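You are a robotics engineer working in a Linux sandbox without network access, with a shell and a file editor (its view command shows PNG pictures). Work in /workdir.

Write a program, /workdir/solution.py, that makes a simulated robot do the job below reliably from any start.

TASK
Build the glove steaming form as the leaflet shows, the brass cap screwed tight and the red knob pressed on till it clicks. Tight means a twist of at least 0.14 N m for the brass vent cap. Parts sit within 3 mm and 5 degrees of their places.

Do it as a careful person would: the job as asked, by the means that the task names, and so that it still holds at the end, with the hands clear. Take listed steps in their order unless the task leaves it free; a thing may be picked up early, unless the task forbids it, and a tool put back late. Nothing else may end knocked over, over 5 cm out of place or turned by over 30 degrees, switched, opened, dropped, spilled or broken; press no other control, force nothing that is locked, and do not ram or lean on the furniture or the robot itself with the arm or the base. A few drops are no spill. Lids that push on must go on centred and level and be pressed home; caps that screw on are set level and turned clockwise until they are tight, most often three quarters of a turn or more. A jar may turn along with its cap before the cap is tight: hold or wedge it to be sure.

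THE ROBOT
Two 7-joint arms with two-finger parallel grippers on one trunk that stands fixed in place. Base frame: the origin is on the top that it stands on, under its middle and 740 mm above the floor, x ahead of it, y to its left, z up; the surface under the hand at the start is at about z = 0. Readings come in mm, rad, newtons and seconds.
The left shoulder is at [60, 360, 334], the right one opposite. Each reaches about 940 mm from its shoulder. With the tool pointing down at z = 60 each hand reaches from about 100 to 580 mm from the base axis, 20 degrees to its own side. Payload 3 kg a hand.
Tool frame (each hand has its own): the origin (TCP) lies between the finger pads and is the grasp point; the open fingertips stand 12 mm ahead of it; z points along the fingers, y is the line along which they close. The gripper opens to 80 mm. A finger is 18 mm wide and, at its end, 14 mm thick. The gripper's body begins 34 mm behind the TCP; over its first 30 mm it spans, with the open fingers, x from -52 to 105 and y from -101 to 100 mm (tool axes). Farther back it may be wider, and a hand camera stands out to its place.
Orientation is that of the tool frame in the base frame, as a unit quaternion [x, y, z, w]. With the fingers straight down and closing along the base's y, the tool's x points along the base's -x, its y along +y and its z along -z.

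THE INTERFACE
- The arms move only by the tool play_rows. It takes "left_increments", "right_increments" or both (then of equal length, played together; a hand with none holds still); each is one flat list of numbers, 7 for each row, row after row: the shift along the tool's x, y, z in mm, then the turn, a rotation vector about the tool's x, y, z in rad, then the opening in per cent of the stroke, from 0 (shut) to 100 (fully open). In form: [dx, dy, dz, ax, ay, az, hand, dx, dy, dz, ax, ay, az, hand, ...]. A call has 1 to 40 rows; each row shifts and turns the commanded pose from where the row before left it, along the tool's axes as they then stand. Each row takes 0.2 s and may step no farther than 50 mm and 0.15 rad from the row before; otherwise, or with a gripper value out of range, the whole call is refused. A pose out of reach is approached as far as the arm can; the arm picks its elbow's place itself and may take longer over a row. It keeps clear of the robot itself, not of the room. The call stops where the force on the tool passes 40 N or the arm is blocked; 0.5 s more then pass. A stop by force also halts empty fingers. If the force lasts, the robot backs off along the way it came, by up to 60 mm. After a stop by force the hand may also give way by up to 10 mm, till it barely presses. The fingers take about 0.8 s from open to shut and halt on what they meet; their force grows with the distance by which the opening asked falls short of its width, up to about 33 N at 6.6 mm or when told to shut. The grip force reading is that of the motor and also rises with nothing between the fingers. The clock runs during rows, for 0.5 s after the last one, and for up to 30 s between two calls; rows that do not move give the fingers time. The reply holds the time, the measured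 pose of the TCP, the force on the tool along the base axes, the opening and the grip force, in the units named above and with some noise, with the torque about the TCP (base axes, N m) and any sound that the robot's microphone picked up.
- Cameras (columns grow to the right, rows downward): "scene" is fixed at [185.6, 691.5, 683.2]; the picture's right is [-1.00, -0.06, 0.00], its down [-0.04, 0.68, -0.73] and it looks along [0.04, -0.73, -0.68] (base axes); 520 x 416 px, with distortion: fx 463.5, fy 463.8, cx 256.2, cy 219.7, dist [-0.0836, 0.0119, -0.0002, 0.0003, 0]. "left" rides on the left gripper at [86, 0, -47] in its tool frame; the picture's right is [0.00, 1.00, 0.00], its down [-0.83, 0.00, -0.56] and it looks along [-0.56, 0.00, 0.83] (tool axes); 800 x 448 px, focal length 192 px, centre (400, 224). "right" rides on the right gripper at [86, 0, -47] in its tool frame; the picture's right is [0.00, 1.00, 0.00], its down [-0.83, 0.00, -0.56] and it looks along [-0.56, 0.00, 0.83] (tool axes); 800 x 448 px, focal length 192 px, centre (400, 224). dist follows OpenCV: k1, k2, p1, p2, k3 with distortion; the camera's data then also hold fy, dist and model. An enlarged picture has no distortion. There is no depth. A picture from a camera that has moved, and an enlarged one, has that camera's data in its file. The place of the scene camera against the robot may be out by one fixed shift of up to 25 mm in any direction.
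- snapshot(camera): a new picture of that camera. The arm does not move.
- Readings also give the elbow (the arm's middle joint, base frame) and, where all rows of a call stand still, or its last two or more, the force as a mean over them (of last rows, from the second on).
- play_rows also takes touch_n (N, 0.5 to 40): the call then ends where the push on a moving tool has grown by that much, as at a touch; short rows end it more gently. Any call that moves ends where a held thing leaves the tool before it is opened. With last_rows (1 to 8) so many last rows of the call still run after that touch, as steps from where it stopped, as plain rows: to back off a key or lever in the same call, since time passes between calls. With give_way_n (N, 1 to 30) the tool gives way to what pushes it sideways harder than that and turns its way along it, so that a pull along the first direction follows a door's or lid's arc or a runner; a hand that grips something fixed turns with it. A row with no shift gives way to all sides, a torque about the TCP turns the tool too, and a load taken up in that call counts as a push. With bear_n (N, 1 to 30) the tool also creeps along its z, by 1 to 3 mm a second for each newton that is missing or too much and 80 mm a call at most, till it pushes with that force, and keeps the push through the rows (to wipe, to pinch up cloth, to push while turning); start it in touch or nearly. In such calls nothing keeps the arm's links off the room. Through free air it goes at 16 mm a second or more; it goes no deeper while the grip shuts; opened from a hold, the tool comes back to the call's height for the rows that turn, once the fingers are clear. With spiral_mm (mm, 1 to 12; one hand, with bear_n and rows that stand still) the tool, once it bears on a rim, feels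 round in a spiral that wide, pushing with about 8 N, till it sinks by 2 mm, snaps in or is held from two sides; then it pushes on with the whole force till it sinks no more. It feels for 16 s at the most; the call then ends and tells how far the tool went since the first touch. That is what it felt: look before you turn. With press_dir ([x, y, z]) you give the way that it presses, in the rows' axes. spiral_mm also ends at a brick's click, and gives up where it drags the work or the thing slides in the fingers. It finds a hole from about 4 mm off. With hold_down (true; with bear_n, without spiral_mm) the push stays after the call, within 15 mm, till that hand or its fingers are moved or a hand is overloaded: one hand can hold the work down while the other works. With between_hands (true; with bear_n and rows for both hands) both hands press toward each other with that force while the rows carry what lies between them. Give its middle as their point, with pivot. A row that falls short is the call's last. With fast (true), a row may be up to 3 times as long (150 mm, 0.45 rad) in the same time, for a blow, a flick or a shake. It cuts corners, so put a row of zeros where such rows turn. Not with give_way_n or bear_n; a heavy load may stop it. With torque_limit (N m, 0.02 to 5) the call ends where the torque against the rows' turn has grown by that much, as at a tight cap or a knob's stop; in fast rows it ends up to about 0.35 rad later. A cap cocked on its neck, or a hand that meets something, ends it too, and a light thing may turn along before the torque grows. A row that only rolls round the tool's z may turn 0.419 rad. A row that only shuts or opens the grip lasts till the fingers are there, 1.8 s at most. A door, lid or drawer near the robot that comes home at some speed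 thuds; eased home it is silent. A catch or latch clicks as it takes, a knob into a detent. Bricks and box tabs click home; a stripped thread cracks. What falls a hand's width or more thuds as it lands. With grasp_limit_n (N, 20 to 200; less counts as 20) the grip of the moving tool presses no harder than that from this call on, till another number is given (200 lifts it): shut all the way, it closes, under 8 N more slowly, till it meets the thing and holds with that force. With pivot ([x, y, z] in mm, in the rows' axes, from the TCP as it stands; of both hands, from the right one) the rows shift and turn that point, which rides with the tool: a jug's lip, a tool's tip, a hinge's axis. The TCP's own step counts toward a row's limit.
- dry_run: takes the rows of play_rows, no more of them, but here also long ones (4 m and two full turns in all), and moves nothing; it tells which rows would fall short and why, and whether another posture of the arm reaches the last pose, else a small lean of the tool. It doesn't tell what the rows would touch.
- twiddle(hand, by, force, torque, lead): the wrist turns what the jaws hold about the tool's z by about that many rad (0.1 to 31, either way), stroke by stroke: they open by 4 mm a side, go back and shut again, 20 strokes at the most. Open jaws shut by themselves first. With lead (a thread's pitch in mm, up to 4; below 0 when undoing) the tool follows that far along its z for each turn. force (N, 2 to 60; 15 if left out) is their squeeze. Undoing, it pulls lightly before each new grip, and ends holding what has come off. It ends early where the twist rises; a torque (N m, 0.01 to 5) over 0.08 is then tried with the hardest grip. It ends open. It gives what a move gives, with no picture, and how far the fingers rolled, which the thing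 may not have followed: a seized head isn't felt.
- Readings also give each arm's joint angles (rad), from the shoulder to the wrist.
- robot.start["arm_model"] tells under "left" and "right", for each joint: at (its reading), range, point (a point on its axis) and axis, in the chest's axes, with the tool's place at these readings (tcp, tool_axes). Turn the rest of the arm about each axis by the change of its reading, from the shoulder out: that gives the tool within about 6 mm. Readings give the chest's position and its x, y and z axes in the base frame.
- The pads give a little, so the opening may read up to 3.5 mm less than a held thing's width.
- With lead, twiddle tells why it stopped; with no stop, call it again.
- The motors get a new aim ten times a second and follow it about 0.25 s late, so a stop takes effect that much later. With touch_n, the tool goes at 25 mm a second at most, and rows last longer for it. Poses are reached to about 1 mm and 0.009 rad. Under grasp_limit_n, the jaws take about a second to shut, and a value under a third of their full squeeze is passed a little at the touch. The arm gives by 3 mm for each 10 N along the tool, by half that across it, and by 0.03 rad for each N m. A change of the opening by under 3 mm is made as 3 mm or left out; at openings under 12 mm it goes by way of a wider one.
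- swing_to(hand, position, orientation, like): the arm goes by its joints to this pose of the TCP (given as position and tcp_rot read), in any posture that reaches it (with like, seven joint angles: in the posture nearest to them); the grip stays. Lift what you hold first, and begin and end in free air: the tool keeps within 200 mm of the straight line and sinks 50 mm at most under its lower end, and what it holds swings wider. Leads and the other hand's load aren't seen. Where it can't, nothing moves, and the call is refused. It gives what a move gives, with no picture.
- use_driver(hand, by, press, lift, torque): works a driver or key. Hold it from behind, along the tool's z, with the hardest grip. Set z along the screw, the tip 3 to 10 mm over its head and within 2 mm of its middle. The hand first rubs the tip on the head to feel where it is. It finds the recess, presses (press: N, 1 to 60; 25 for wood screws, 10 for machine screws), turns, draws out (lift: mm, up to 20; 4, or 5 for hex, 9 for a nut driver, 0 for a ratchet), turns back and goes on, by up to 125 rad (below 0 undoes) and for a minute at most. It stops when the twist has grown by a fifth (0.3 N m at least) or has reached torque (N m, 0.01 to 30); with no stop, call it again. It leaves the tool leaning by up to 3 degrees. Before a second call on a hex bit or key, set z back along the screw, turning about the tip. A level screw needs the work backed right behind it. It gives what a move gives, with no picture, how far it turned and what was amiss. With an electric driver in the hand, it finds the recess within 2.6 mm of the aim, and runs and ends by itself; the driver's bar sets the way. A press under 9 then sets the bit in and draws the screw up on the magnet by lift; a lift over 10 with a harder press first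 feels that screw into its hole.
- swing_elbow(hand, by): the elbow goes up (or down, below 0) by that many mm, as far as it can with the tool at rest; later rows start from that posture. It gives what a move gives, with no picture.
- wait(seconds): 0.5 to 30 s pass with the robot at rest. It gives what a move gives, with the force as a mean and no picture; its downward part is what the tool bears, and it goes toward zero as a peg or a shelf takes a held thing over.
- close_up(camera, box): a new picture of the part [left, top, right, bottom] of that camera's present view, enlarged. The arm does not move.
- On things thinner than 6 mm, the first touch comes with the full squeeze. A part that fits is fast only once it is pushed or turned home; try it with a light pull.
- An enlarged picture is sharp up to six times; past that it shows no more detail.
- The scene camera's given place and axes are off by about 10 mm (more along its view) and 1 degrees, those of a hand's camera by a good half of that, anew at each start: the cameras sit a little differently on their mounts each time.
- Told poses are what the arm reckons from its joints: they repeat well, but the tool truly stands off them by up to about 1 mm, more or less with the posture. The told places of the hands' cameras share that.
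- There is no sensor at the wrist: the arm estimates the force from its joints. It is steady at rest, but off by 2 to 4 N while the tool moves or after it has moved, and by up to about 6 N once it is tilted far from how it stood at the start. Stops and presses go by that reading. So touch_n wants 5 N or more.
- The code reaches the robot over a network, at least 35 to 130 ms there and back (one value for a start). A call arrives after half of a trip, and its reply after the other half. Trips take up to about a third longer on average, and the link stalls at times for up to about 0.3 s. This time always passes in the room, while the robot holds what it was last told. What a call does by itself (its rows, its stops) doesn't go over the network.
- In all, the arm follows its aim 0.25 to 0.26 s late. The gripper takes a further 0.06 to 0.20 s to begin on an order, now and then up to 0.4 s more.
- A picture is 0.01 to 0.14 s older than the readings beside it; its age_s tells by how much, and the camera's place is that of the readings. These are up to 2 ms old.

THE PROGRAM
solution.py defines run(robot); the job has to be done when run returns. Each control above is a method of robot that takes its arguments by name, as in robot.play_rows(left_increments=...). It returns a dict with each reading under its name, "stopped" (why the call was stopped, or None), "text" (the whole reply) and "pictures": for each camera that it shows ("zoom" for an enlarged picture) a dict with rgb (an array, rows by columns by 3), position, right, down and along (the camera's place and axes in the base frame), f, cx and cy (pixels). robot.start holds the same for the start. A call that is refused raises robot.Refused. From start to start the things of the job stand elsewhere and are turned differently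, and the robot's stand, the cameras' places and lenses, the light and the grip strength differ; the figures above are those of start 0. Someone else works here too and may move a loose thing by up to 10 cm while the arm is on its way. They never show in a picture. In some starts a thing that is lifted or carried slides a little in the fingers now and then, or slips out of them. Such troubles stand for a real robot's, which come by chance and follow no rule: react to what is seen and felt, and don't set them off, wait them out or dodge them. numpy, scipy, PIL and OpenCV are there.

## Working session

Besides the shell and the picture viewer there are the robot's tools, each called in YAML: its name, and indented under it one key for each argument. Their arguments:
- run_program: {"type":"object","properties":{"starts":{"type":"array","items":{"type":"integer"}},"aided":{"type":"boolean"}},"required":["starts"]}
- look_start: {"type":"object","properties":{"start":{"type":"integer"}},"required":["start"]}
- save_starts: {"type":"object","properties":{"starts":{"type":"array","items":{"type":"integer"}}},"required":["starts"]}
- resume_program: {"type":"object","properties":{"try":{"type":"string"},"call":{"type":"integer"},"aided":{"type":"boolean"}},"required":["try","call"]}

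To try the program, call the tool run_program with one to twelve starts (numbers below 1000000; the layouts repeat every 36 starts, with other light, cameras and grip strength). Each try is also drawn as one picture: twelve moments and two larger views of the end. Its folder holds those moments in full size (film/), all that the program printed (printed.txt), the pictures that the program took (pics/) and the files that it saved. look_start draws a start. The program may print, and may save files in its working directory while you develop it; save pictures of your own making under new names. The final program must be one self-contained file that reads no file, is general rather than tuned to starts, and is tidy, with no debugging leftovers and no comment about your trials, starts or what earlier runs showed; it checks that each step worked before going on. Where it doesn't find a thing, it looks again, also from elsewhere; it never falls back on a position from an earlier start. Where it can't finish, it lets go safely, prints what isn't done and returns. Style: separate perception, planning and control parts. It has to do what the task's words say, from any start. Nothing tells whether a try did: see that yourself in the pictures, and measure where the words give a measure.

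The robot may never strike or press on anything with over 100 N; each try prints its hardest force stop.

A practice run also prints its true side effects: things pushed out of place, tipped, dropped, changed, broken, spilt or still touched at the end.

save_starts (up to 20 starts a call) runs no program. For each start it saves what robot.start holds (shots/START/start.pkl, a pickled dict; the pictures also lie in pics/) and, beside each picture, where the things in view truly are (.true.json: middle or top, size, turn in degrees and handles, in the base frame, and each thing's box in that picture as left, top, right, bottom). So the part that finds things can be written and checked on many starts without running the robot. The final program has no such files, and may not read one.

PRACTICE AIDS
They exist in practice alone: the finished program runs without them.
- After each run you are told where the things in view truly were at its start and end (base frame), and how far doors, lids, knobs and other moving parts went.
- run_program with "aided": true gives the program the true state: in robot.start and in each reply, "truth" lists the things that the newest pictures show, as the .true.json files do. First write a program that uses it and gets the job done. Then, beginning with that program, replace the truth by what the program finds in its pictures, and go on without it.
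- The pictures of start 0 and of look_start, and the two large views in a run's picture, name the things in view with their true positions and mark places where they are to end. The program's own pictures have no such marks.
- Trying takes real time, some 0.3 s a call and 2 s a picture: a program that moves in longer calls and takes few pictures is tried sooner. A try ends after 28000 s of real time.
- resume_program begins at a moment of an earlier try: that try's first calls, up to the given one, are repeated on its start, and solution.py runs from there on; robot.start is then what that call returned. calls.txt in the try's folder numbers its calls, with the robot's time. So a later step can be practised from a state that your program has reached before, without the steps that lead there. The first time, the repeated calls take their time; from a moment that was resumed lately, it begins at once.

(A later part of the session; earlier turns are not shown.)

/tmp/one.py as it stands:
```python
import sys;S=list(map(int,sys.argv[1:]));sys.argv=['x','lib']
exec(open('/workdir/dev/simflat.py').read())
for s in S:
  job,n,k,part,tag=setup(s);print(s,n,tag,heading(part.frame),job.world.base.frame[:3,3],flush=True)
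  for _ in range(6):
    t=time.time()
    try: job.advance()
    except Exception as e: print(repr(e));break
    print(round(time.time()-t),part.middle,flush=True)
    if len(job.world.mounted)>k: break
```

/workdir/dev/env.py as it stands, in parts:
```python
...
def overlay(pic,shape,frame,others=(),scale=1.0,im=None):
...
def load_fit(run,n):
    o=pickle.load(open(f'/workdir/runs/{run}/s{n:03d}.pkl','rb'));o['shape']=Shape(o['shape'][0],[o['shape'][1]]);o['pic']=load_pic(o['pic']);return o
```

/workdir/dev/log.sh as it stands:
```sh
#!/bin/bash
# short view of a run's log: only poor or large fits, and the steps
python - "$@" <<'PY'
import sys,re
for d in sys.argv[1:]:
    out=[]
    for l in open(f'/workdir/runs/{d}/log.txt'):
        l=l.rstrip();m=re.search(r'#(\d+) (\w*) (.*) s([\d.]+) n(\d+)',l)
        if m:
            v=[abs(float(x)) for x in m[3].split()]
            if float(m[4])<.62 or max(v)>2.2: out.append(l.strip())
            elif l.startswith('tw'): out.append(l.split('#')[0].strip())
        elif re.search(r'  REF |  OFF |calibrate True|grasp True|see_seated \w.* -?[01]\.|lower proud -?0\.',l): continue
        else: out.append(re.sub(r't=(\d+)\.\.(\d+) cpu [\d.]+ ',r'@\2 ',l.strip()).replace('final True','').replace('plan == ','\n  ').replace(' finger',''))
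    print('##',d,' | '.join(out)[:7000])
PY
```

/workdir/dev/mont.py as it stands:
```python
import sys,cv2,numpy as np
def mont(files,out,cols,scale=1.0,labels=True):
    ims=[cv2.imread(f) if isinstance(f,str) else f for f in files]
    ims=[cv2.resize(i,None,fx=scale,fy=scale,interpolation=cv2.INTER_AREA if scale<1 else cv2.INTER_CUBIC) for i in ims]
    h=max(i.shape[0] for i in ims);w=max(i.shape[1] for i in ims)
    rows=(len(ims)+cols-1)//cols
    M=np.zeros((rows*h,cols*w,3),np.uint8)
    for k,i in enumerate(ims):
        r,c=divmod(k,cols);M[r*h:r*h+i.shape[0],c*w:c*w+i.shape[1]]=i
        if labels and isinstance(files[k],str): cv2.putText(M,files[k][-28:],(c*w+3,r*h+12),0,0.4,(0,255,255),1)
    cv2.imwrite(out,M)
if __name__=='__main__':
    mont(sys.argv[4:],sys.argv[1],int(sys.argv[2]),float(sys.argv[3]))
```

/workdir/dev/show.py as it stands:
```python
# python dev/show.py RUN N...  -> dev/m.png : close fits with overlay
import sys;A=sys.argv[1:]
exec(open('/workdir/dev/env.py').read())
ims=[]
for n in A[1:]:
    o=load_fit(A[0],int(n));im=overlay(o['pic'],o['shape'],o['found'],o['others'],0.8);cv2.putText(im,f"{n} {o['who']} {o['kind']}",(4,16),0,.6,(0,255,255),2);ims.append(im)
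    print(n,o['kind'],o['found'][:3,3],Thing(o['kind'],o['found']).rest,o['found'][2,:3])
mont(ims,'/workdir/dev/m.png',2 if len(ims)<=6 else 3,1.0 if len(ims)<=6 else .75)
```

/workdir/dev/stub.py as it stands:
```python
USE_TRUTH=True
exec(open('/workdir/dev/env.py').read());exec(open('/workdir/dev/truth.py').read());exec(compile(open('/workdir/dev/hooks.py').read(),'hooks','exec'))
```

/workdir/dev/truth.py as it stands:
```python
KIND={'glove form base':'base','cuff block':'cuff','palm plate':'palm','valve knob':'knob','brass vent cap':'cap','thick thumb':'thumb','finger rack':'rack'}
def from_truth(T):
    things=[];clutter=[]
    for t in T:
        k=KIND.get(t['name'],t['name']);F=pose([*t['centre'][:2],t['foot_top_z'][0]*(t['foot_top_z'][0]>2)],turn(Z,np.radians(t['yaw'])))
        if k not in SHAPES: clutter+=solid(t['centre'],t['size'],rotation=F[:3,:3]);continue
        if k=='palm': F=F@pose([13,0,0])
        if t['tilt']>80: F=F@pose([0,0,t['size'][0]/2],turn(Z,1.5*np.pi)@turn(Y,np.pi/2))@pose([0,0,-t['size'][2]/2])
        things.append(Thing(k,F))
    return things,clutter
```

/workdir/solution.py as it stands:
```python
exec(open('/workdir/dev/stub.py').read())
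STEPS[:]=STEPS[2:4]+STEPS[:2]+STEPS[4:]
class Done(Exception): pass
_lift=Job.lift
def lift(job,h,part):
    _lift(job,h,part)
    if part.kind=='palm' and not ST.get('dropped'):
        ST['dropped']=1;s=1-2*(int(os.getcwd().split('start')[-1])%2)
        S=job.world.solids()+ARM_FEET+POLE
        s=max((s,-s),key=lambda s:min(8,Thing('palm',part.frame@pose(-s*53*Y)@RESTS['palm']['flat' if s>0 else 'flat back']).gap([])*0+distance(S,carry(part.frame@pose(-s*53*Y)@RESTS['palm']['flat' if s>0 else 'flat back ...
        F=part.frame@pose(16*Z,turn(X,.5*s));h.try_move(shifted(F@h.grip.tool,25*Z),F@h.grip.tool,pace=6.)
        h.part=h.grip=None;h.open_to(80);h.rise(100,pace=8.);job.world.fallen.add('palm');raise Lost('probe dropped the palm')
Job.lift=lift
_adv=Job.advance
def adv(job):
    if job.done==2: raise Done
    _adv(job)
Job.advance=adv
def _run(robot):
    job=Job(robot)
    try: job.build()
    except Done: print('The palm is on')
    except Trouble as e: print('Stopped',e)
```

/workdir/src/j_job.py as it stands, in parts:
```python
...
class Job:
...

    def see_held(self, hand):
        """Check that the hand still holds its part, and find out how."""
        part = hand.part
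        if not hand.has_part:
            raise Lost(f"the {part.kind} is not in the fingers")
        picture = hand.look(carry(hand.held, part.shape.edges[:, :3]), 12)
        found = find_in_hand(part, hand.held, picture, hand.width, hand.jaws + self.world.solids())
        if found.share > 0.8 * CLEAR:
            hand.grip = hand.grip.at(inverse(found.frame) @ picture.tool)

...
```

```bash
cd /workdir; cat /tmp/f3.txt; cd runs; bash ../dev/log.sh 063_* | cut -c1-330
```

```text
4 26 palm flat back plate [150. 104.] -1.705823018498567 [187.   9.   0.]
pal>r81:48
42 [103.3  185.79  11.9 ]
0 [103.3  185.79  11.9 ]
pal>r81:41
83 [184.7  232.79  11.9 ]
0 [184.7  232.79  11.9 ]
pal>r78:34
64 [266.11 279.79  11.9 ]
0 [266.11 279.79  11.9 ]
49 1 palm flat back  [202. 311.] -0.18996127912894448 [203. 101.   0.]
pal>r-92:42
75 [248.94 392.48  12.  ]
1 [248.94 392.48  12.  ]
pal>r-98:40
187 [248.94 441.48  12.  ]
2 [248.94 441.48  12.  ]
pal>l90:42
143 [248.94 392.48  12.  ]
1 [248.94 392.48  12.  ]
## 063_start180 @24 survey | @24 
  cuff  right tilt 0 cost 2.8  | #3 held -1.0 0.0 3.0 0.1 1.0 0.1 s0.86 n83 | @84 
  palm  right tilt 30 cost 2.3  | Trying again: probe dropped the palm. | SURVEY missing [] ['palm e30'] | @125 survey | @125 
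  palm flat back left tilt 90 cost 8.5 final False | #12 loose -0.2 0.2 0.0 0.0 -0.0 1.0 s0.20 n30 | Trying again: the palm is not where it was. | SURVEY missing ['palm', 'medium'] [] | @178 survey | Trying again: no palm was found. | SURVEY missing [] ['palm e17'] | @222 survey | @222 
  palm leaning left tilt -57 cost 8.2 final False | Trying again: something is in the way to the palm. | SURVEY missing [] ['palm e56'] | @280 survey | @280 
  palm flat back left tilt 90 cost 8.0 final False | @343 slide | SURVEY missing [] ['palm e56'] | @360 survey | @360 
  palm flat back right tilt 103 cost 3.6 final False | t=405 r [171.  65.  78.] F=[-2.7, -0.6, -0.6] w=0.0 heard=None stopped in row 4 (right hand): the held thing left the tool; the commanded pose is now the | Trying again: the right hand was stopped: stopped in row 4 (right hand): the held thing left the tool; the commanded po
  palm flat back right tilt -103 cost 4.9 final False | #16 loose 0.4 -0.5 0.0 0.0 0.0 -0.0 s0.51 n65 | #17 held 1.0 0.7 -0.6 -0.9 -2.4 0.1 s0.81 n64 | t=482 r [248. 141.  95.] F=[-1.8, 1.9, -1.5] w=12.4 heard=None stopped in row 4 (right hand): the held thing left the tool; the commanded pose is now the | Trying again: the palm
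  palm  right tilt 0 cost 3.4  | The palm is on
## 063_start183 @26 survey | @26 
  cuff  right tilt 60 cost 4.0  | #3 held -0.8 -0.0 6.6 0.0 -0.0 0.1 s1.00 n68 | @82 
  palm  right tilt 0 cost 1.1  | Trying again: probe dropped the palm. | SURVEY missing [] ['palm e56'] | @125 survey | @125 
  palm flat left tilt 103 cost 4.9 final False | #15 held -1.9 0.4 2.3 -0.1 2.8 0.8 s0.41 n42 | @190 set_aside | @190 
  palm lying left tilt 37 cost 2.7  | The palm is on
## 063_start185 @24 survey | @24 
  cuff  right tilt -30 cost 4.9  | @88 
  palm  right tilt 0 cost 0.4  | Trying again: probe dropped the palm. | SURVEY missing [] ['palm e56'] | @126 survey | @126 
  palm flat back right tilt 90 cost 8.6 final False | #9 loose -9.3 -8.5 -0.0 0.0 0.0 0.2 s0.17 n28 | Trying again: the palm is not where it was. | SURVEY missing [] ['palm e56'] | @185 survey | @185 
  palm flat back right tilt 90 cost 9.6 final False | @247 slide | SURVEY missing [] ['palm e56'] | @267 survey | @267 
  palm flat back right tilt 90 cost 9.0 final False | @329 slide | SURVEY missing [] ['palm e56'] | @346 survey | @346 
  palm flat back right tilt 103 cost 7.0 final False | #13 held -0.9 -0.5 0.4 0.0 0.2 -0.9 s0.53 n51 | @424 set_aside | @424 
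  palm lying left tilt 37 cost 6.4  | @470 lower proud 1.6 | The palm is on
## 063_start187 @27 survey | @27 
  cuff  right tilt 45 cost 4.3  | @89 
  palm  right tilt 30 cost 2.3  | Trying again: probe dropped the palm. | SURVEY missing [] ['palm e56'] | @135 survey | @135 
  palm flat right tilt -99 cost 43.4 final False | #10 loose -0.4 0.2 -0.1 0.0 0.0 0.4 s0.59 n62 | @203 slide | SURVEY missing [] ['palm e56'] | @219 survey | @219 
  palm flat left tilt -94 cost 8.6 final False | @262 grasp False w=80.0 | @262 
  palm flat left tilt -94 cost 8.6 final False | Trying again: something is in the way to the palm. | SURVEY missing [] ['palm e57'] | @301 survey | @301 
  palm flat left tilt -97 cost 8.9 final False | #13 loose 2.0 -0.4 0.0 -0.0 -0.0 -0.7 s0.34 n27 | Trying again: the palm is not where it was. | SURVEY missing [] ['palm e56'] | @359 survey | @359 
  palm flat left tilt -94 cost 8.4 final False | t=413 l [378. 388.  14.] F=[1.4, -0.8, 2.7] w=0.0 heard=None stopped in row 30 (left hand): the force on the tool changed by as much as was asked; the | Trying again: the palm did not go the whole way. | SURVEY missing [] ['palm e55'] | @436 survey | @436 
  palm flat right tilt -103 cost 4.4 final False | #15 loose 0.5 -0.5 -0.0 -0.0 -0.0 -0.4 s0.37 n46 | Trying again: the palm is not where it was. | SURVEY missing [] ['palm e56'] | @490 survey | @490 
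  palm flat right tilt 103 cost 5.9 final False | #17 held -0.4 -0.0 1.2 0.1 0.3 0.9 s0.45 n43 | #18 held -0.0 -0.0 -0.3 -0.0 0.3 0.0 s0.45 n43 | #19 held 0.2 0.2 0.1 -0.5 0.3 -0.1 s0.57 n54 | @570 set_aside | @570 
  palm lying right tilt 37 cost 2.9  | The palm is on
## 063_start198 @22 survey | @22 
  cuff  right tilt 30 cost 4.8  | @84 
  palm  right tilt 0 cost 1.1  | Trying again: probe dropped the palm. | SURVEY missing [] ['palm e56'] | @120 survey | @120 
  palm flat left tilt 103 cost 3.4 final False | #11 held 0.2 -0.0 0.1 -0.3 -0.0 -0.0 s0.59 n58 | @180 lower proud 1.2 | @182 set_aside | @182 
  palm lying right tilt 37 cost 3.3  | The palm is on
## 063_start202 @23 survey | @23 
  cuff  left tilt 60 cost 9.3  | SHUN check_reach l [-2.44  1.18 -1.24  2.83  0.73  1.48 -1.08] tool [ 49.6 210.8 102.4] to [ 50.75 210.22  42.26] [-51.8   1.2  30.6  -0.    0.1  -0. ] | noreach [ 50.75 210.22  42.26] [0.38 0.33 0.87] [-2.44  1.18 -1.24  2.83  0.73  1.48 -1.08] left hand would fall short: row 3, 4, 5 (row 3: the
  palm  right tilt 15 cost 2.0 final False | Trying again: probe dropped the palm. | SURVEY missing [] ['palm e56'] | @136 survey | @136 
  cuff  right tilt 45 cost 3.7 final False | @212 set_aside | @212 
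  cuff  right tilt 0 cost 2.6  | @255 
  palm flat right tilt 103 cost 3.6 final False | @270 grasp False w=80.1 | @270 
  palm flat right tilt 103 cost 3.6 final False | #15 loose 0.1 0.2 -0.0 -0.0 -0.0 -0.1 s0.58 n62 | #16 held -0.1 -0.3 -0.1 0.1 0.5 0.4 s0.38 n37 | #17 held 0.1 -0.2 -0.4 -0.4 0.6 0.1 s0.36 n35 | #18 held 0.0 -0.3 -0.4 -0.5 0.6 0.1 s0.38 n37 | @305 lower proud -1.0 | @307 set_aside | @307 
  palm lying right tilt -37 cost 2.0  | @314 grasp False w=79.8 | @314 
  palm lying right tilt -37 cost 2.0  | The palm is on
```

```bash
cd /workdir; export OMP_NUM_THREADS=1 OPENBLAS_NUM_THREADS=1; pkill -f one.py; grep -h "grasp True\|held thing" runs/063_*/log.txt | grep -v "w=3[0-9]\|w=2[0-9]" | cut -c1-130; grep -A8 "#16 loose" runs/063_start180/log.txt | cut -c1-150; python dev/show.py 063_start180 12 17 >/dev/null; python - <<'EOF'
exec(open('/workdir/dev/env.py').read())
ims=[]
for r,n in (('063_start180',12),('063_start185',9),('063_start187',13),('063_start187',15),('063_start180',17),('063_start202',17)):
    o=load_fit(r,n);im=overlay(o['pic'],o['shape'],o['found'] if o['who']=='see_held' else o['frame'],o['others']);cv2.putText(im,f'{r[-3:]} #{n}',(4,24),0,.8,(0,255,255),2);ims.append(im)
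mont(ims,'/workdir/dev/m.png',2,.9)
EOF
```

```text
t=280..330 cpu 0.3 grasp True w=0.0
t=360..404 cpu 0.2 grasp True w=53.2
    t=405 r [171.  65.  78.] F=[-2.7, -0.6, -0.6] w=0.0 heard=None stopped in row 4 (right hand): the held thing left the tool; th
Trying again: the right hand was stopped: stopped in row 4 (right hand): the held thing left the tool; the commanded pose is now t
t=420..470 cpu 0.2 grasp True w=53.2
    t=482 r [248. 141.  95.] F=[-1.8, 1.9, -1.5] w=12.4 heard=None stopped in row 4 (right hand): the held thing left the tool; th
t=125..168 cpu 0.2 grasp True w=53.6
t=185..238 cpu 0.2 grasp True w=0.0
t=267..320 cpu 0.2 grasp True w=0.0
t=346..399 cpu 0.4 grasp True w=53.6
t=135..189 cpu 0.9 grasp True w=0.0
t=359..407 cpu 0.2 grasp True w=0.0
t=490..545 cpu 0.7 grasp True w=53.4
t=22..55 cpu 0.2 grasp True w=63.5
t=120..163 cpu 0.2 grasp True w=53.6
t=270..288 cpu 0.2 grasp True w=53.9
    #16 loose 0.4 -0.5 0.0 0.0 0.0 -0.0 s0.51 n65
t=420..470 cpu 0.2 grasp True w=53.2
    #17 held 1.0 0.7 -0.6 -0.9 -2.4 0.1 s0.81 n64
    #18 held -0.0 0.1 0.7 -0.1 -0.1 0.2 s0.77 n64
    t=482 r [248. 141.  95.] F=[-1.8, 1.9, -1.5] w=12.4 heard=None stopped in row 4 (right hand): the held thing left the tool; the commanded pose is 
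Trying again: the palm is not in the fingers.
t=484..499 cpu 11.8 survey 
t=499..499 cpu 0.5 plan == palm  right tilt 0 cost 3.4 final True
    #19 loose -0.3 0.6 0.0 -0.0 0.0 -0.3 s0.85 n116
```

View /workdir/dev/m.png

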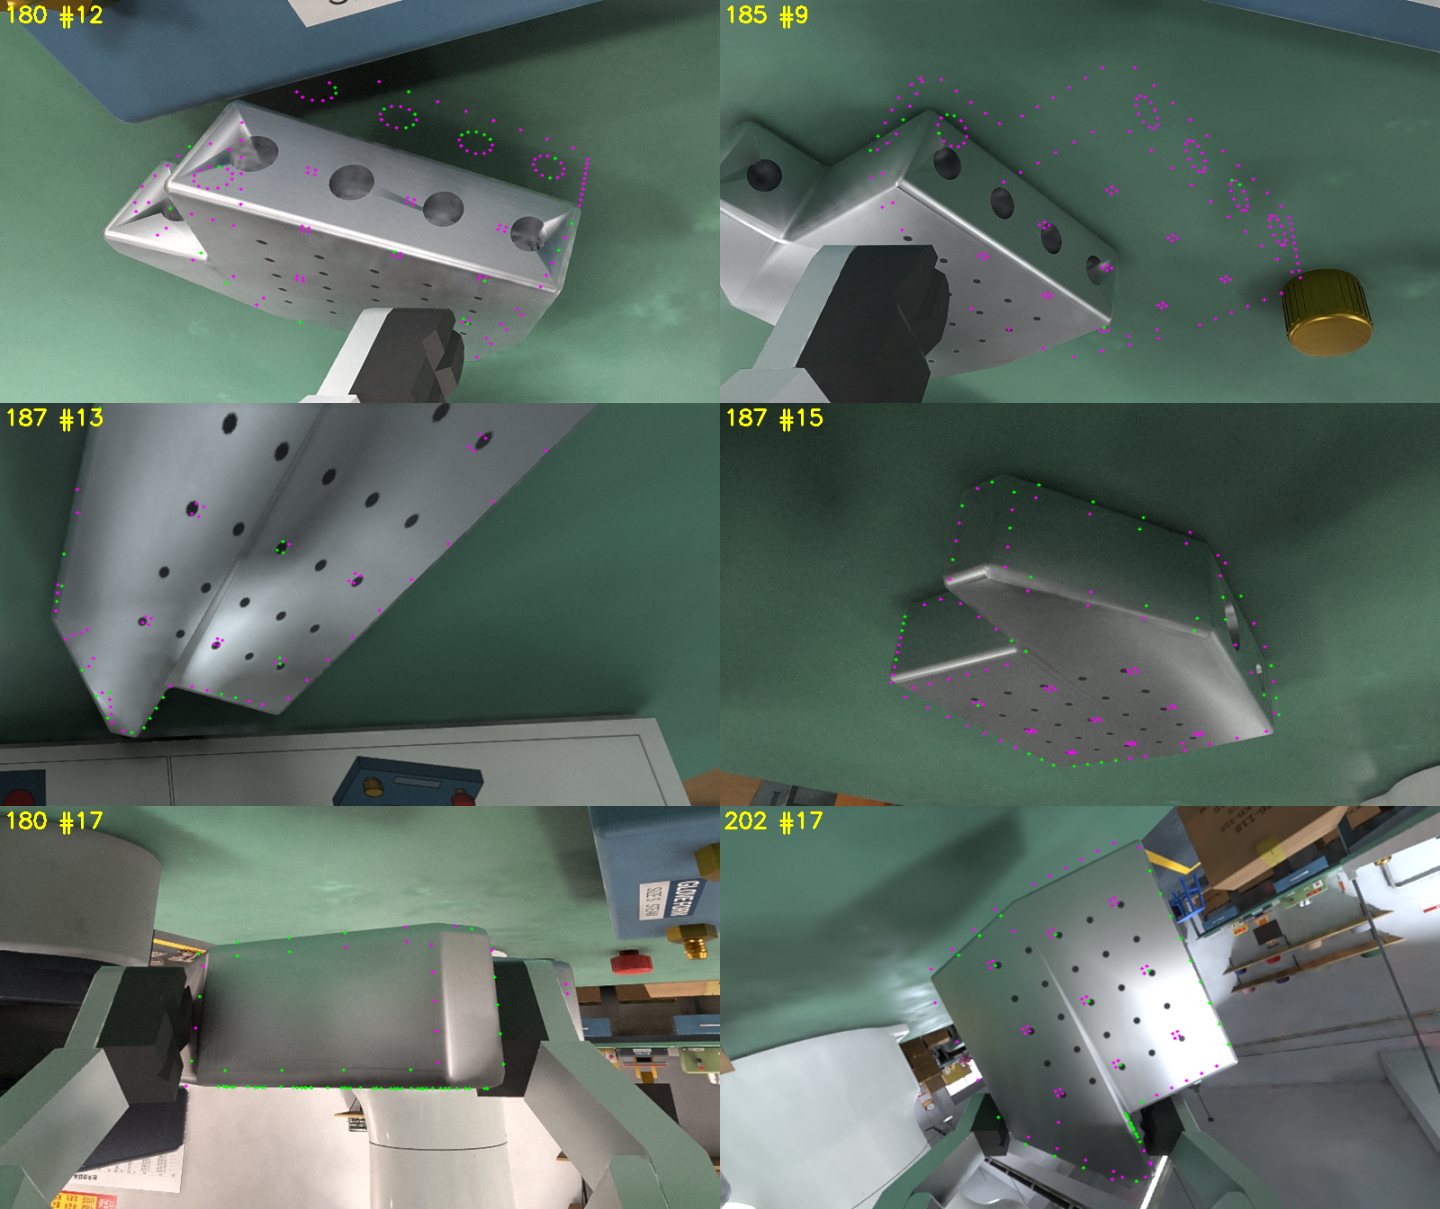

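```bash
cd /workdir; ls; wc -l src/*.py; ls dev
```

```text
dev
pics
runs
shots
solution.py
src
start0
    89 src/a_geometry.py
   123 src/b_shapes.py
   199 src/c_parts.py
   323 src/d_vision.py
   320 src/e_world.py
   109 src/f_kinematics.py
   238 src/g_room.py
   513 src/h_grasps.py
   185 src/i_control.py
   434 src/j_job.py
  2533 total
__pycache__
base_cam.pkl
base_tcp.pkl
bundle.py
cal.pkl
env.py
fits.py
hooks.py
l1.png
l2.png
last.sh
lay.py
lib.py
log.sh
m.png
m1.png
m2.png
mont.py
mount_left.pkl
mount_right.pkl
p_drop.py
p_flat.py
p_notch.py
p_state.py
p_tip.py
p_tw.py
pics.py
resume.py
show.py
sim.py
simall.sh
simdrop.py
simflat.py
solution_037.py
solution_051.py
solution_060.py
src_033
src_041
src_044
src_047
src_048
src_051
src_060
st.pkl
stub.py
sub.py
sv.py
t0.py
t1.py
t_192.py
t_base.py
t_cal.py
t_cal2.py
t_cal3.py
t_cal4.py
t_cal5.py
t_cap.py
t_cap2.py
t_cap3.py
t_cap4.py
t_draw.py
t_ends.py
t_fing.py
t_g.py
t_gs.py
t_gs2.py
t_hold.py
t_hunt.py
t_hunt.sh
t_inhand.py
t_inhand2.py
t_kin.py
t_lf.py
t_ov.py
t_ov2.py
t_ov3.py
t_palm.py
t_palm2.py
t_parts.py
t_plan.py
t_plan2.py
t_rng.py
t_self.py
t_sv0.py
t_up.py
top.py
topdrop.py
tri.py
truth.py
unused.py
why.py
why2.py
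whydrop.py
whyreal.py
whyshove.py
whytip.py
xp.py
```

```bash
cd /workdir; diff -r dev/src_060 src | head -400
```

```text
diff -r dev/src_060/a_geometry.py src/a_geometry.py
82,85d81
< def wrap(angle):
<     return (angle + np.pi) % (2 * np.pi) - np.pi
< 
< 
diff -r dev/src_060/d_vision.py src/d_vision.py
64,69d63
<     def on_level(self, pixels, height):
<         """The points at a height that show at these pixels."""
<         flat = (np.asarray(pixels, float) - self.centre) / self.focal
<         rays = np.concatenate([flat, np.ones_like(flat[..., :1])], -1) @ self.frame[:3, :3].T
<         return self.eye + rays * (height - self.eye[2]) / np.minimum(rays[..., 2:], -1e-3)
< 
diff -r dev/src_060/h_grasps.py src/h_grasps.py
98,100c98,102
<     # Lying flat it is too wide for the jaws: they pinch the wedge under the thumb's socket, which does for tipping it up.
<     face = pose((-61, 0, 33.6), turn(Y, np.radians(20)) @ turn(X, -np.pi / 2 if rest == "flat" else np.pi / 2))
<     return [Grip(face @ grip_at((0, 0, 0), 20, 0, spin).tool, 20, 28) for spin in (0, 180)]
---
>     # Lying flat it is too wide for the jaws. Leaning out over the thumb's step, one finger goes into the notch
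>     # above that step and the other on the corner below it.
>     face = pose((-41.3, 0, 20.7), turn(Y, np.radians(-27)) @ turn(X, -np.pi / 2 if rest == "flat" else np.pi / 2))
>     grips = [grip_at((0, 0, 3), 54, side * tilt, spin, 1) for tilt in (30, 37, 45) for side, spin in ((-1, 0), (1, 180))]
>     return [Grip(face @ grip.tool, grip.width, grip.opening, grip.cost) for grip in grips]
112c114
< GRIPS.update({(kind, "leaning"): [grip for rest in RESTS[kind] if "flat" not in rest for grip in GRIPS[kind, rest]] for kind in RESTS})
---
> GRIPS.update({(kind, "leaning"): [grip for rest in RESTS[kind] for grip in GRIPS[kind, rest]] for kind in RESTS})
209,216d210
< def tipping(palm, swivel):
<     """The poses through which a flat palm rolls over its far edge till it settles on that side, swivelling by an angle."""
<     down, shares = -np.sign(palm.frame[2, 1]), np.linspace(0, 1, 10)
<     edge = palm.frame @ pose((39, 10.8 * down, 58))
<     rolled = pose(edge[:3, 3], turn(Z, swivel * shares) @ edge[:3, :3] @ turn(Z, down * shares * np.radians(84)))
<     return rolled @ inverse(edge) @ palm.frame
< 
< 
325c319
<         for cost, hand, grip in () if "flat" in self.thing.rest else self.choices:
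---
>         for cost, hand, grip in self.choices:
348,349d341
<         if "flat" in self.thing.rest:
<             return self.tip_up().cost
381,382d372
<         if "flat" in self.thing.rest:
<             return self.tip_up()
403,413d392
<     def tip_up(self):
<         """The transfer that stands a flat palm on its side, where there is room for that."""
<         best = Transfer()
<         for swivel in (0, 0.5, -0.5, 1, -1):
<             frames = tipping(self.thing, swivel)
<             if best.cost > 3 + 2 * abs(swivel) and free_way(self.rooms[HANDS[0]], self.thing.shape, frames) is not None:
<                 plan = self.lead(frames)
<                 plan.cost += 2 * abs(swivel)
<                 best = min(best, plan, key=lambda each: each.cost)
<         return best
< 
426,435c405,411
<         The rack is dragged and all else is shoved; a flat palm may also be turned where it lies."""
<         thing, ends, pushes = self.thing, [], []
<         if thing.kind == "rack":
<             ends = [shifted(thing.frame, LEEWAY[0] * turn(Z, way) @ X) @ pose(rotation=turn(Z, LEEWAY[1] * spin))
<                     for way in SPINS[::3] for spin in (0, -1, 1)]
<         else:
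<             pushes = [(frames, partial(self.shove, touch, push, frames[-1])) for touch, push, frames in shoves(thing)]
<         if "flat" in thing.rest:
<             ends = [turned(thing, Z, angle) for angle in (1, -1, 2, -2)]
<         return [(frames, partial(self.lead, frames)) for frames in (between(thing.frame, end, SHARES) for end in ends)] + pushes
---
>         The rack is dragged and all else is shoved."""
>         thing = self.thing
>         if thing.kind != "rack":
>             return [(frames, partial(self.shove, touch, push, frames[-1])) for touch, push, frames in shoves(thing)]
>         ends = [shifted(thing.frame, LEEWAY[0] * turn(Z, way) @ X) @ pose(rotation=turn(Z, LEEWAY[1] * spin))
>                 for way in SPINS[::3] for spin in (0, -1, 1)]
>         return [(frames, partial(self.lead, frames)) for frames in (between(thing.frame, end, SHARES) for end in ends)]
diff -r dev/src_060/i_control.py src/i_control.py
91,94d90
<     def sweep(self, *targets):
<         """Pass briskly through the tool poses, one in each row; False if the move was stopped."""
<         return self.play([difference(here, there) for here, there in zip((self.tool, *targets), targets)], fast=True)
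< 
diff -r dev/src_060/j_job.py src/j_job.py
179c179
<         """Drag, tip or shove a thing along its way; the next survey tells where it came to rest."""
---
>         """Drag or shove a thing along its way; the next survey tells where it came to rest."""
182,186c182
<         tools = thing.frame @ way @ hand.grip.tool
<         if thing.kind == "palm" and hand.grip.width:        # its wedge does not stay in the jaws for long
<             free = hand.sweep(*tools)
<         else:
<             free = hand.try_move(*tools, pace=2.0, spin=0.03, touch_n=38 if thing is self.world.base else 15)
---
>         free = hand.try_move(*thing.frame @ way @ hand.grip.tool, pace=2.0, spin=0.03, touch_n=38 if thing is self.world.base else 15)
```

```bash
cd /workdir; export OMP_NUM_THREADS=1 OPENBLAS_NUM_THREADS=1; cat src/*.py > solution.py; python dev/unused.py; python -m pyflakes solution.py 2>/dev/null; grep -n "open(\|pickle\|np.load\|imwrite" solution.py; (timeout 200 python dev/sim.py 12 > /tmp/s12.txt 2>&1 &) ; timeout 200 python dev/sim.py 35 2>&1 | tail -8; sleep 5; tail -8 /tmp/s12.txt
```

```text
unused def run
longest 143 lines 2533
[]
35 ok 38s med>r-52:5 thu>r-75*:7 
12 ok 12s  
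```

```bash
cd /workdir; cat src/j_job.py
```

```text
# =============================================================================
# Control: the job
# =============================================================================

TIGHT = 0.17                # N m: the twist that the cap has to bear, with a margin
VIEWS = ({"left": ((230, 270), (300, 0)), "right": ((300, -240), (220, -500))},
         {"left": ((330, 140), (200, -90)), "right": ((220, -170), (370, -420))})


class Job:
    """Builds the form step by step, one hand at a time."""

    def __init__(self, robot):
        self.hands = {name: Hand(robot, name) for name in HANDS}
        self.world, self.done, self.surveys, self.lost = World(), 0, 0, True
        self.planner = Planner(self.world, {name: hand.arm for name, hand in self.hands.items()})
        self.active = self.hands[HANDS[0]]

    # ---- getting about

    def other(self, hand):
        return self.hands[HANDS[hand.name == HANDS[0]]]

    def swing(self, hand, joints):
        """Go to a posture by a clear way, which is planned anew if the arm leaves it; False if there is none."""
        if np.abs(hand.joints - joints).max() < 0.02:
            return True
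        other = self.other(hand)
        room = Room(hand.arm, self.world.solids() + arm_solids(other.arm, other.joints))
        for _ in range(3):
            way = room.route(hand.joints, joints, hand.width, hand.load)
            if way is None or all(hand.swing(stop) for stop in way) or apart(hand.tool, hand.arm.forward(joints)) < 10:
                return way is not None
        return False

    def park(self, hand):
        joints = self.planner.parks[hand.name]
        return np.abs(hand.joints - joints).max() < 0.2 or self.swing(hand, joints)

    def travel(self, hand, joints):
        other = self.other(hand)
        parked = self.park(other) or self.park(hand) and self.park(other)
        self.active, self.planner.favourite = hand, hand.name
        if not (parked and self.swing(hand, joints)):
            raise Trouble(f"there is no clear way for the {hand.name} arm")

    def spread(self, hand, joints):
        """Open the jaws out of the camera's view, as far as there is room for that here and at another posture."""
        room, tools = self.planner.room(hand.name), np.array([hand.tool, hand.arm.forward(joints)])
        hand.open_to(max(range(80, 0, -10), key=lambda opening: min(*room.jaw_gap(tools, opening), 8)))

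    # ---- looking

    def prepare(self):
        """Lift the hands over the leaflet and find their cameras' true places."""
        for hand in self.hands.values():
            hand.order = 100.0
            hand.rise(max(0.0, 400 - hand.tool[2, 3]))
        for hand in self.hands.values():
            for _ in range(4):
                if hand.calibrate():
                    break
                hand.move(hand.tool @ pose(rotation=turn(Z, 0.4 * hand.arm.side)))
            else:
                raise Trouble(f"the {hand.name} camera does not show its fingers")

    def survey(self):
        """Look over the whole table, from other places than the last time."""
        views, places = {}, VIEWS[self.surveys % len(VIEWS)]
        self.surveys += 1
        for hand in (self.active, self.other(self.active)):
            hand.own_view.frame = hand.own_view.tool @ hand.mount
            views[hand] = [hand.own_view]
            for x, y in places[hand.name]:
                self.travel(hand, self.planner.viewpoint(hand.name, x, y))
                views[hand].append(hand.overview())
        wanted = [kind for kind, _, _ in STEPS[len(self.world.mounted):]]
        for hand in self.hands.values():
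            if hand.part:
                wanted.remove(hand.part.kind)
        missing = self.world.update(list(views.values()), wanted)
        if missing:
            raise Lost(f"the {missing[0]} was not found")
        for hand in views:
            hand.mount = hand.own_view.mount
        self.lost = False

    def see(self, hand, thing):
        """Look closely at a thing on the table."""
        if thing is self.world.base:
            return self.see_form(hand, (0, POST_ROW, PALM_FOOT))
        picture = hand.look(carry(thing.frame, thing.shape.edges[:, :3]), 16, hand.jaws)
        twins = TWINS.get(thing.kind, []) if thing.kind in self.world.fallen else []
        found, *flipped = (find_on_table(Thing(thing.kind, thing.frame @ twin, CLOSE_SHAPES[thing.kind]), picture, self.world.solids(thing))
                           for twin in [np.eye(4)] + twins)
        found = max([found] + [other for other in flipped if other.merit > found.merit + 8], key=lambda each: each.merit)
        if found.share < CLEAR * (1 if thing.upright else 0.8):
            self.world.doubt(thing)
            raise Lost(f"the {thing.kind} is not where it was")
        thing.frame = found.frame

    def see_form(self, hand, seat):
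        """Look closely at the form around one place on it, or at all of it if little shows there."""
        world, shape = self.world, self.world.form(self.done)
        unsure = [each for part in world.mounted[self.done:] for rise in (0, 10) for each in placed(pose(rise * Z), part.solids)]
        hiding = hand.holding + unsure + world.solids(world.base, *world.mounted)
        for span in (40, 110):
            picture = hand.look(carry(world.base.frame, seat + grid((-span, span), (-span, span), (0, 30))), 14, hand.jaws)
            found = find_on_table(world.base, picture, hiding, shape)
            if found.share > 0.8 * CLEAR and found.count > 35:
                return world.move(world.base, found.frame)
        if len(visible_edges(shape, world.base.frame, picture, hiding)[0]) > 60:
            raise Lost("the base is not where it was")

    def see_held(self, hand):
        """Check that the hand still holds its part, and find out how."""
        part = hand.part
        if not hand.has_part:
            raise Lost(f"the {part.kind} is not in the fingers")
        picture = hand.look(carry(hand.held, part.shape.edges[:, :3]), 12)
        found = find_in_hand(part, hand.held, picture, hand.width, hand.jaws + self.world.solids())
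        if found.share > 0.8 * CLEAR:
            hand.grip = hand.grip.at(inverse(found.frame) @ picture.tool)

    def see_seated(self, part, seat):
        """How far a part on the form stands proud of its place; infinite if that does not show from here."""
        hand = self.active
        if np.linalg.norm(hand.tool[:3, 3] - part.middle) > 170:
            return np.inf
        self.spread(hand, hand.joints)
        self.see_form(hand, seat)
        picture = hand.look(carry(part.frame, part.shape.edges[:, :3]), 16)
        found = find_seated(part, picture, hand.jaws + self.world.solids(part))
        step = found.frame[:3, 3] - part.frame[:3, 3]
        return step[2] if found.share > CLEAR and np.linalg.norm(step[:2]) < 2.5 else np.inf

    # ---- handling a part

    def let_go(self, hand):
        hand.open_to(min(hand.grip.width + 12, hand.grip.opening))
        hand.part = hand.grip = None

    def grasp(self, plan):
        """Shut the fingers on or behind a thing; False if it stands otherwise than planned for."""
        hand, thing, grip, planned = self.hands[plan.hand], plan.thing, plan.grip, plan.thing.frame
        self.planner.tried.append((hand.name, grip))
        self.spread(hand, plan.pick.joints)
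        self.travel(hand, plan.pick.joints)
        self.see(hand, thing)
        if apart(planned, thing.frame) > 2.5:
            self.planner.tried.pop()
            return False
        tool = thing.frame @ inverse(planned) @ plan.pick.tool
        hand.check_reach(shifted(tool, HOVER * Z), tool)
        hand.open_to(grip.opening)
        hand.move(shifted(tool, (HOVER - 5) * Z))
        if not hand.ease(tool):
            self.world.fallen.add(thing.kind)
            raise Lost(f"something is in the way to the {thing.kind}")
        hand.shut()
        for _ in range(2 * (grip.start is not grip.tool)):
            hand.open_to(grip.width + 6)
            hand.shut()
        if not -4.5 < hand.width - grip.width < 3:
            self.world.fallen.add(thing.kind)
            raise Lost(f"the {thing.kind} did not come between the fingers")
        hand.grip = grip.at(grip.tool @ inverse(tool) @ hand.tool)
        return True

    def lift(self, hand, part):
        self.world.loose.remove(part)
        hand.part, hand.tries = part, 0
        hand.clicked = self.other(hand).clicked = False
        hand.rise(HOVER, pace=15.0)

    def slide(self, hand, thing, way):
        """Drag or shove a thing along its way; the next survey tells where it came to rest."""
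        start, self.lost = hand.tool, True
        self.world.fallen.add(thing.kind)
        free = hand.try_move(*thing.frame @ way @ hand.grip.tool, pace=2.0, spin=0.03, touch_n=38 if thing is self.world.base else 15)
        self.world.move(thing, hand.held)
        if hand.grip.width == 0:
            hand.move(shifted(hand.tool, 5 * unit(start[:3, 3] - hand.tool[:3, 3])), pace=3.0)
        self.let_go(hand)
        hand.rise(HOVER)
        if not free:
            raise Lost(f"the {thing.kind} did not go the whole way")

    def lower(self, hand, frame, travel):
        """Lower the held part toward a pose till it touches; returns how far above that it stopped."""
        grip, above = hand.grip, shifted(frame, (travel + 4) * Z)
        hand.move(shifted(above @ grip.tool, 22 * Z))
        free = hand.ease(above @ grip.tool, 4.0)
        self.see_held(hand)
        if apart(grip.tool, hand.grip.tool) > 3 or travel and not free:
            hand.tries += not free
            hand.rise(20)
            raise Trouble(f"the {hand.part.kind} does not sit in the fingers as it did")
        tool = frame @ hand.grip.tool
        if free:
            hand.settle(shifted(tool, (travel + 3) * Z))
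            if not hand.touches(shifted(tool, (travel - 4) * Z), 8, 1.0) and travel:
                hand.touches(shifted(tool, -4 * Z), 8, 2.0)
        if not hand.has_part:
            raise Lost(f"the {hand.part.kind} left the fingers")
        return hand.held[2, 3] - frame[2, 3]

    def set_aside(self, hand, goal=None):
        """Put the held part down on the table."""
        self.see_held(hand)
        part = hand.part
        station = self.planner.put_down(hand.name, part, hand.grip, hand.joints, goal)
        if station.cost == np.inf:
            raise Trouble(f"there is no place to put the {part.kind} down")
        self.travel(hand, station.joints)
        self.see_held(hand)
        self.lower(hand, station.part, 0.0)
        part.frame = station.rest
        self.let_go(hand)
        self.world.loose.append(part)
        hand.rise(station.rise + 15)

    def mount(self, hand, seat, travel):
        """Bring the held part onto its post or into its socket; put it down if this grip will not do."""
        self.see_held(hand)
        part, grip, base = hand.part, hand.grip, self.world.base.frame
        station = place_station(self.planner.room(hand.name), part, grip, self.planner.goal(seat, travel), hand.joints)
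        hand.tries += 1
        if station.cost == np.inf or hand.tries > 4:
            return self.set_aside(hand)
        self.travel(hand, station.joints)
        self.see_held(hand)
        self.see_form(hand, seat)
        if max(apart(grip.tool, hand.grip.tool), apart(base, self.world.base.frame)) > 3:
            return
        frame = self.world.base.frame @ inverse(base) @ station.part
        hand.check_reach(frame @ hand.grip.tool)
        proud = self.lower(hand, frame, travel)
        if proud > travel - 2.5:
            hand.bear(10, spiral_mm=3)
            proud = hand.held[2, 3] - frame[2, 3]
        if not hand.has_part or not -3.3 < proud < travel - 2.5:
            self.world.fallen.add(part.kind)
            raise Trouble(f"the {part.kind} did not go on")
        if proud > 1.5 and part.kind not in DISCS:
            hand.touches(shifted(frame @ hand.grip.tool, -8 * Z), 22, 2.0)
        self.let_go(hand)
        part.frame = self.world.base.frame @ pose(seat)
        self.world.mounted.append(part)
        hand.move(shifted(frame @ grip.tool, station.rise * Z))

    # ---- making a part fast

    def hover(self, part, seat, find):
        """Bring a hand over a part on the form, to the station that find gives for its room."""
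        choices = [(find(self.planner.room(name, part), part, hand.joints), hand) for name, hand in self.hands.items()]
        station, hand = min(choices, key=lambda choice: choice[0].cost + (choice[1] is not self.active))
        if station.cost == np.inf:
            raise Trouble(f"no hand can get at the {part.kind} on the form")
        before = self.world.base.frame
        self.spread(hand, station.joints)
        self.travel(hand, station.joints)
        self.see_form(hand, seat)
        if apart(before, self.world.base.frame) > 3:
            raise Trouble("the base has moved")
        station.tool = self.world.base.frame @ inverse(before) @ station.tool
        hand.check_reach(shifted(station.tool, 25 * Z), station.tool)
        return hand, station

    def screw(self, cap, seat):
        """Turn the cap clockwise, stroke by stroke, till it bears the twist."""
        hand, station = self.hover(cap, seat, screw_station)
        hand.open_to(40)
        hand.move(shifted(station.tool, 25 * Z), shifted(station.tool, 3 * Z), pace=5.0, touch_n=10)
        for turned in np.arange(0, 11 * np.pi, station.stroke):
            start = shifted(station.tool, max(0.0, 3 - 0.2 * turned) * Z)
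            hand.move(start)
            if hand.twiddle(station.stroke) and turned < 8.5 * np.pi:
                continue
            if self.borne_twist(hand, start) >= TIGHT:
                hand.rise(station.rise)
                return
        raise Trouble("the cap does not get tight")

    def borne_twist(self, hand, start):
        """The most twist that the cap bears from the hardest grip: what the wrist is rid of as the jaws open.

        How well the pads hold depends on where they end on the cap's rim, so several turns are tried."""
        most = 0.0
        for angle in (0.12, 0.19, 0.26, 0.33):
            hand.move(start)
            hand.shut()
            if abs(hand.width - DISCS["cap"] + 1) > 3:
                raise Trouble("the cap is not in the fingers")
            hand.move(hand.tool @ pose(rotation=turn(Z, angle)), spin=0.03)
            twist = hand.twist
            hand.open_to(40)
            most = max(most, twist - hand.twist)
            if most > 1.3 * TIGHT:
                break
        return most

    def press(self, part, seat, forces=()):
        """Feel for a part with the fingertips and press on it with each force, till it clicks; returns how far it stands proud."""
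        hand, station = self.hover(part, seat, press_station)
        hand.open_to(station.opening)
        hand.move(shifted(station.tool, 20 * Z))
        if not hand.touches(shifted(station.tool, -5 * Z), 7, 1.5):
            self.world.mounted.remove(part)
            self.world.fallen.add(part.kind)
            raise Lost(f"the {part.kind} is not on the form")
        for force in forces:
            if not self.clicked:
                hand.rise(2)
                hand.touches(shifted(station.tool, -14 * Z), force, 0.7)
        proud = hand.tool[2, 3] - station.tool[2, 3]
        hand.try_move(shifted(station.tool, (station.rise + 10) * Z))
        return proud

    @property
    def clicked(self):
        """Whether a click was heard since the last part was taken up."""
        return any(hand.clicked for hand in self.hands.values())

    def fasten(self, part, seat):
        """Screw or press a part home as it needs, and check by sight, touch or sound that it is."""
        if part.kind == "knob":
            home = self.press(part, seat, (31, 35)) < (3 if self.clicked else 1)
        elif part.kind == "cap":
            if self.see_seated(part, seat) == np.inf:
                self.press(part, seat)
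            self.screw(part, seat)
            home = self.see_seated(part, seat) < 2 or self.press(part, seat) < 2
        else:
            home = self.see_seated(part, seat) < 2 or self.press(part, seat, [31]) < 2
        if not home:
            raise Trouble(f"the {part.kind} is not home")

    # ---- the steps

    def fetch(self, part, seat, travel):
        """Take up a part, or first move it or something else so that it can be taken."""
        plan = self.planner.plan(part, seat, travel)
        if not plan.hand:
            raise Lost(f"no hand can get at the {part.kind}")
        if not self.grasp(plan):
            return
        if plan.goal.way is not None:
            self.planner.slid.append(plan.goal.frame)
            self.slide(self.active, plan.thing, plan.goal.way)
        else:
            self.lift(self.active, plan.thing)
            if plan.goal.final:
                return
            self.set_aside(self.active, plan.goal)
        self.planner.tried.pop()

    def advance(self):
        """Do the next piece of the present step."""
        kind, seat, travel = STEPS[self.done]
        world, hand = self.world, next((hand for hand in self.hands.values() if hand.part), None)
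        part = next((thing for thing in world.loose if thing.kind == kind), None)
        if self.lost:
            self.survey()
        elif len(world.mounted) > self.done:
            self.fasten(world.mounted[-1], seat)
            self.done += 1
            self.planner.tried.clear()
        elif hand and hand.part.kind == kind:
            self.mount(hand, seat, travel)
        elif hand:
            self.set_aside(hand)
        elif part:
            self.fetch(part, seat, travel)
        else:
            world.fallen.add(kind)
            raise Lost(f"no {kind} was found")

    def back_off(self):
        """After a trouble: note what has left the fingers, and take the active hand straight up, out of the work."""
        for hand in self.hands.values():
            if hand.part and not hand.has_part:
                self.world.fallen.add(hand.part.kind)
                self.let_go(hand)
                self.lost = True
        hand = self.active
        if not hand.part and hand.width > 5 and hand.order == 0:
            hand.open_to(hand.width + 10)
        for _ in range(8):
            if self.planner.room(hand.name).swing_gap(hand.joints[None], hand.width, hand.load)[0] > 15 and hand.tool[2, 3] > 70:
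                break
            hand.try_move(shifted(hand.tool, 25 * Z), pace=10.0)

    def build(self):
        self.prepare()
        for step in range(len(STEPS)):
            troubles = 0
            for _ in range(60):
                try:
                    self.advance()
                except Trouble as trouble:
                    troubles += 1
                    if troubles > 20:
                        raise
                    print(f"Trying again: {trouble}.")
                    self.lost = self.lost or isinstance(trouble, Lost) or troubles % 3 == 0
                    self.back_off()
                if self.done > step:
                    break
            else:
                raise Trouble(f"the {STEPS[step][0]} does not get to its place")

    def finish(self):
        """Put down whatever is still held, and take the hands out of the way."""
        for hand in (self.active, self.other(self.active)):
            try:
                if hand.part:
                    self.set_aside(hand)
                self.park(hand)
            except Trouble as trouble:
                print(f"The {hand.name} hand is not clear: {trouble}.")


def run(robot):
    job = Job(robot)
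    try:
        job.build()
        print("The form is built.")
    except (Trouble, robot.Refused) as trouble:
        print(f"Stopped: {trouble}. Not done: {', '.join(kind for kind, _, _ in STEPS[job.done:])}.")
        job.back_off()
    job.finish()
```

```bash
cd /workdir; cp -r src dev/src_064; cp solution.py dev/solution_064.py
```

```text
(no output)
```

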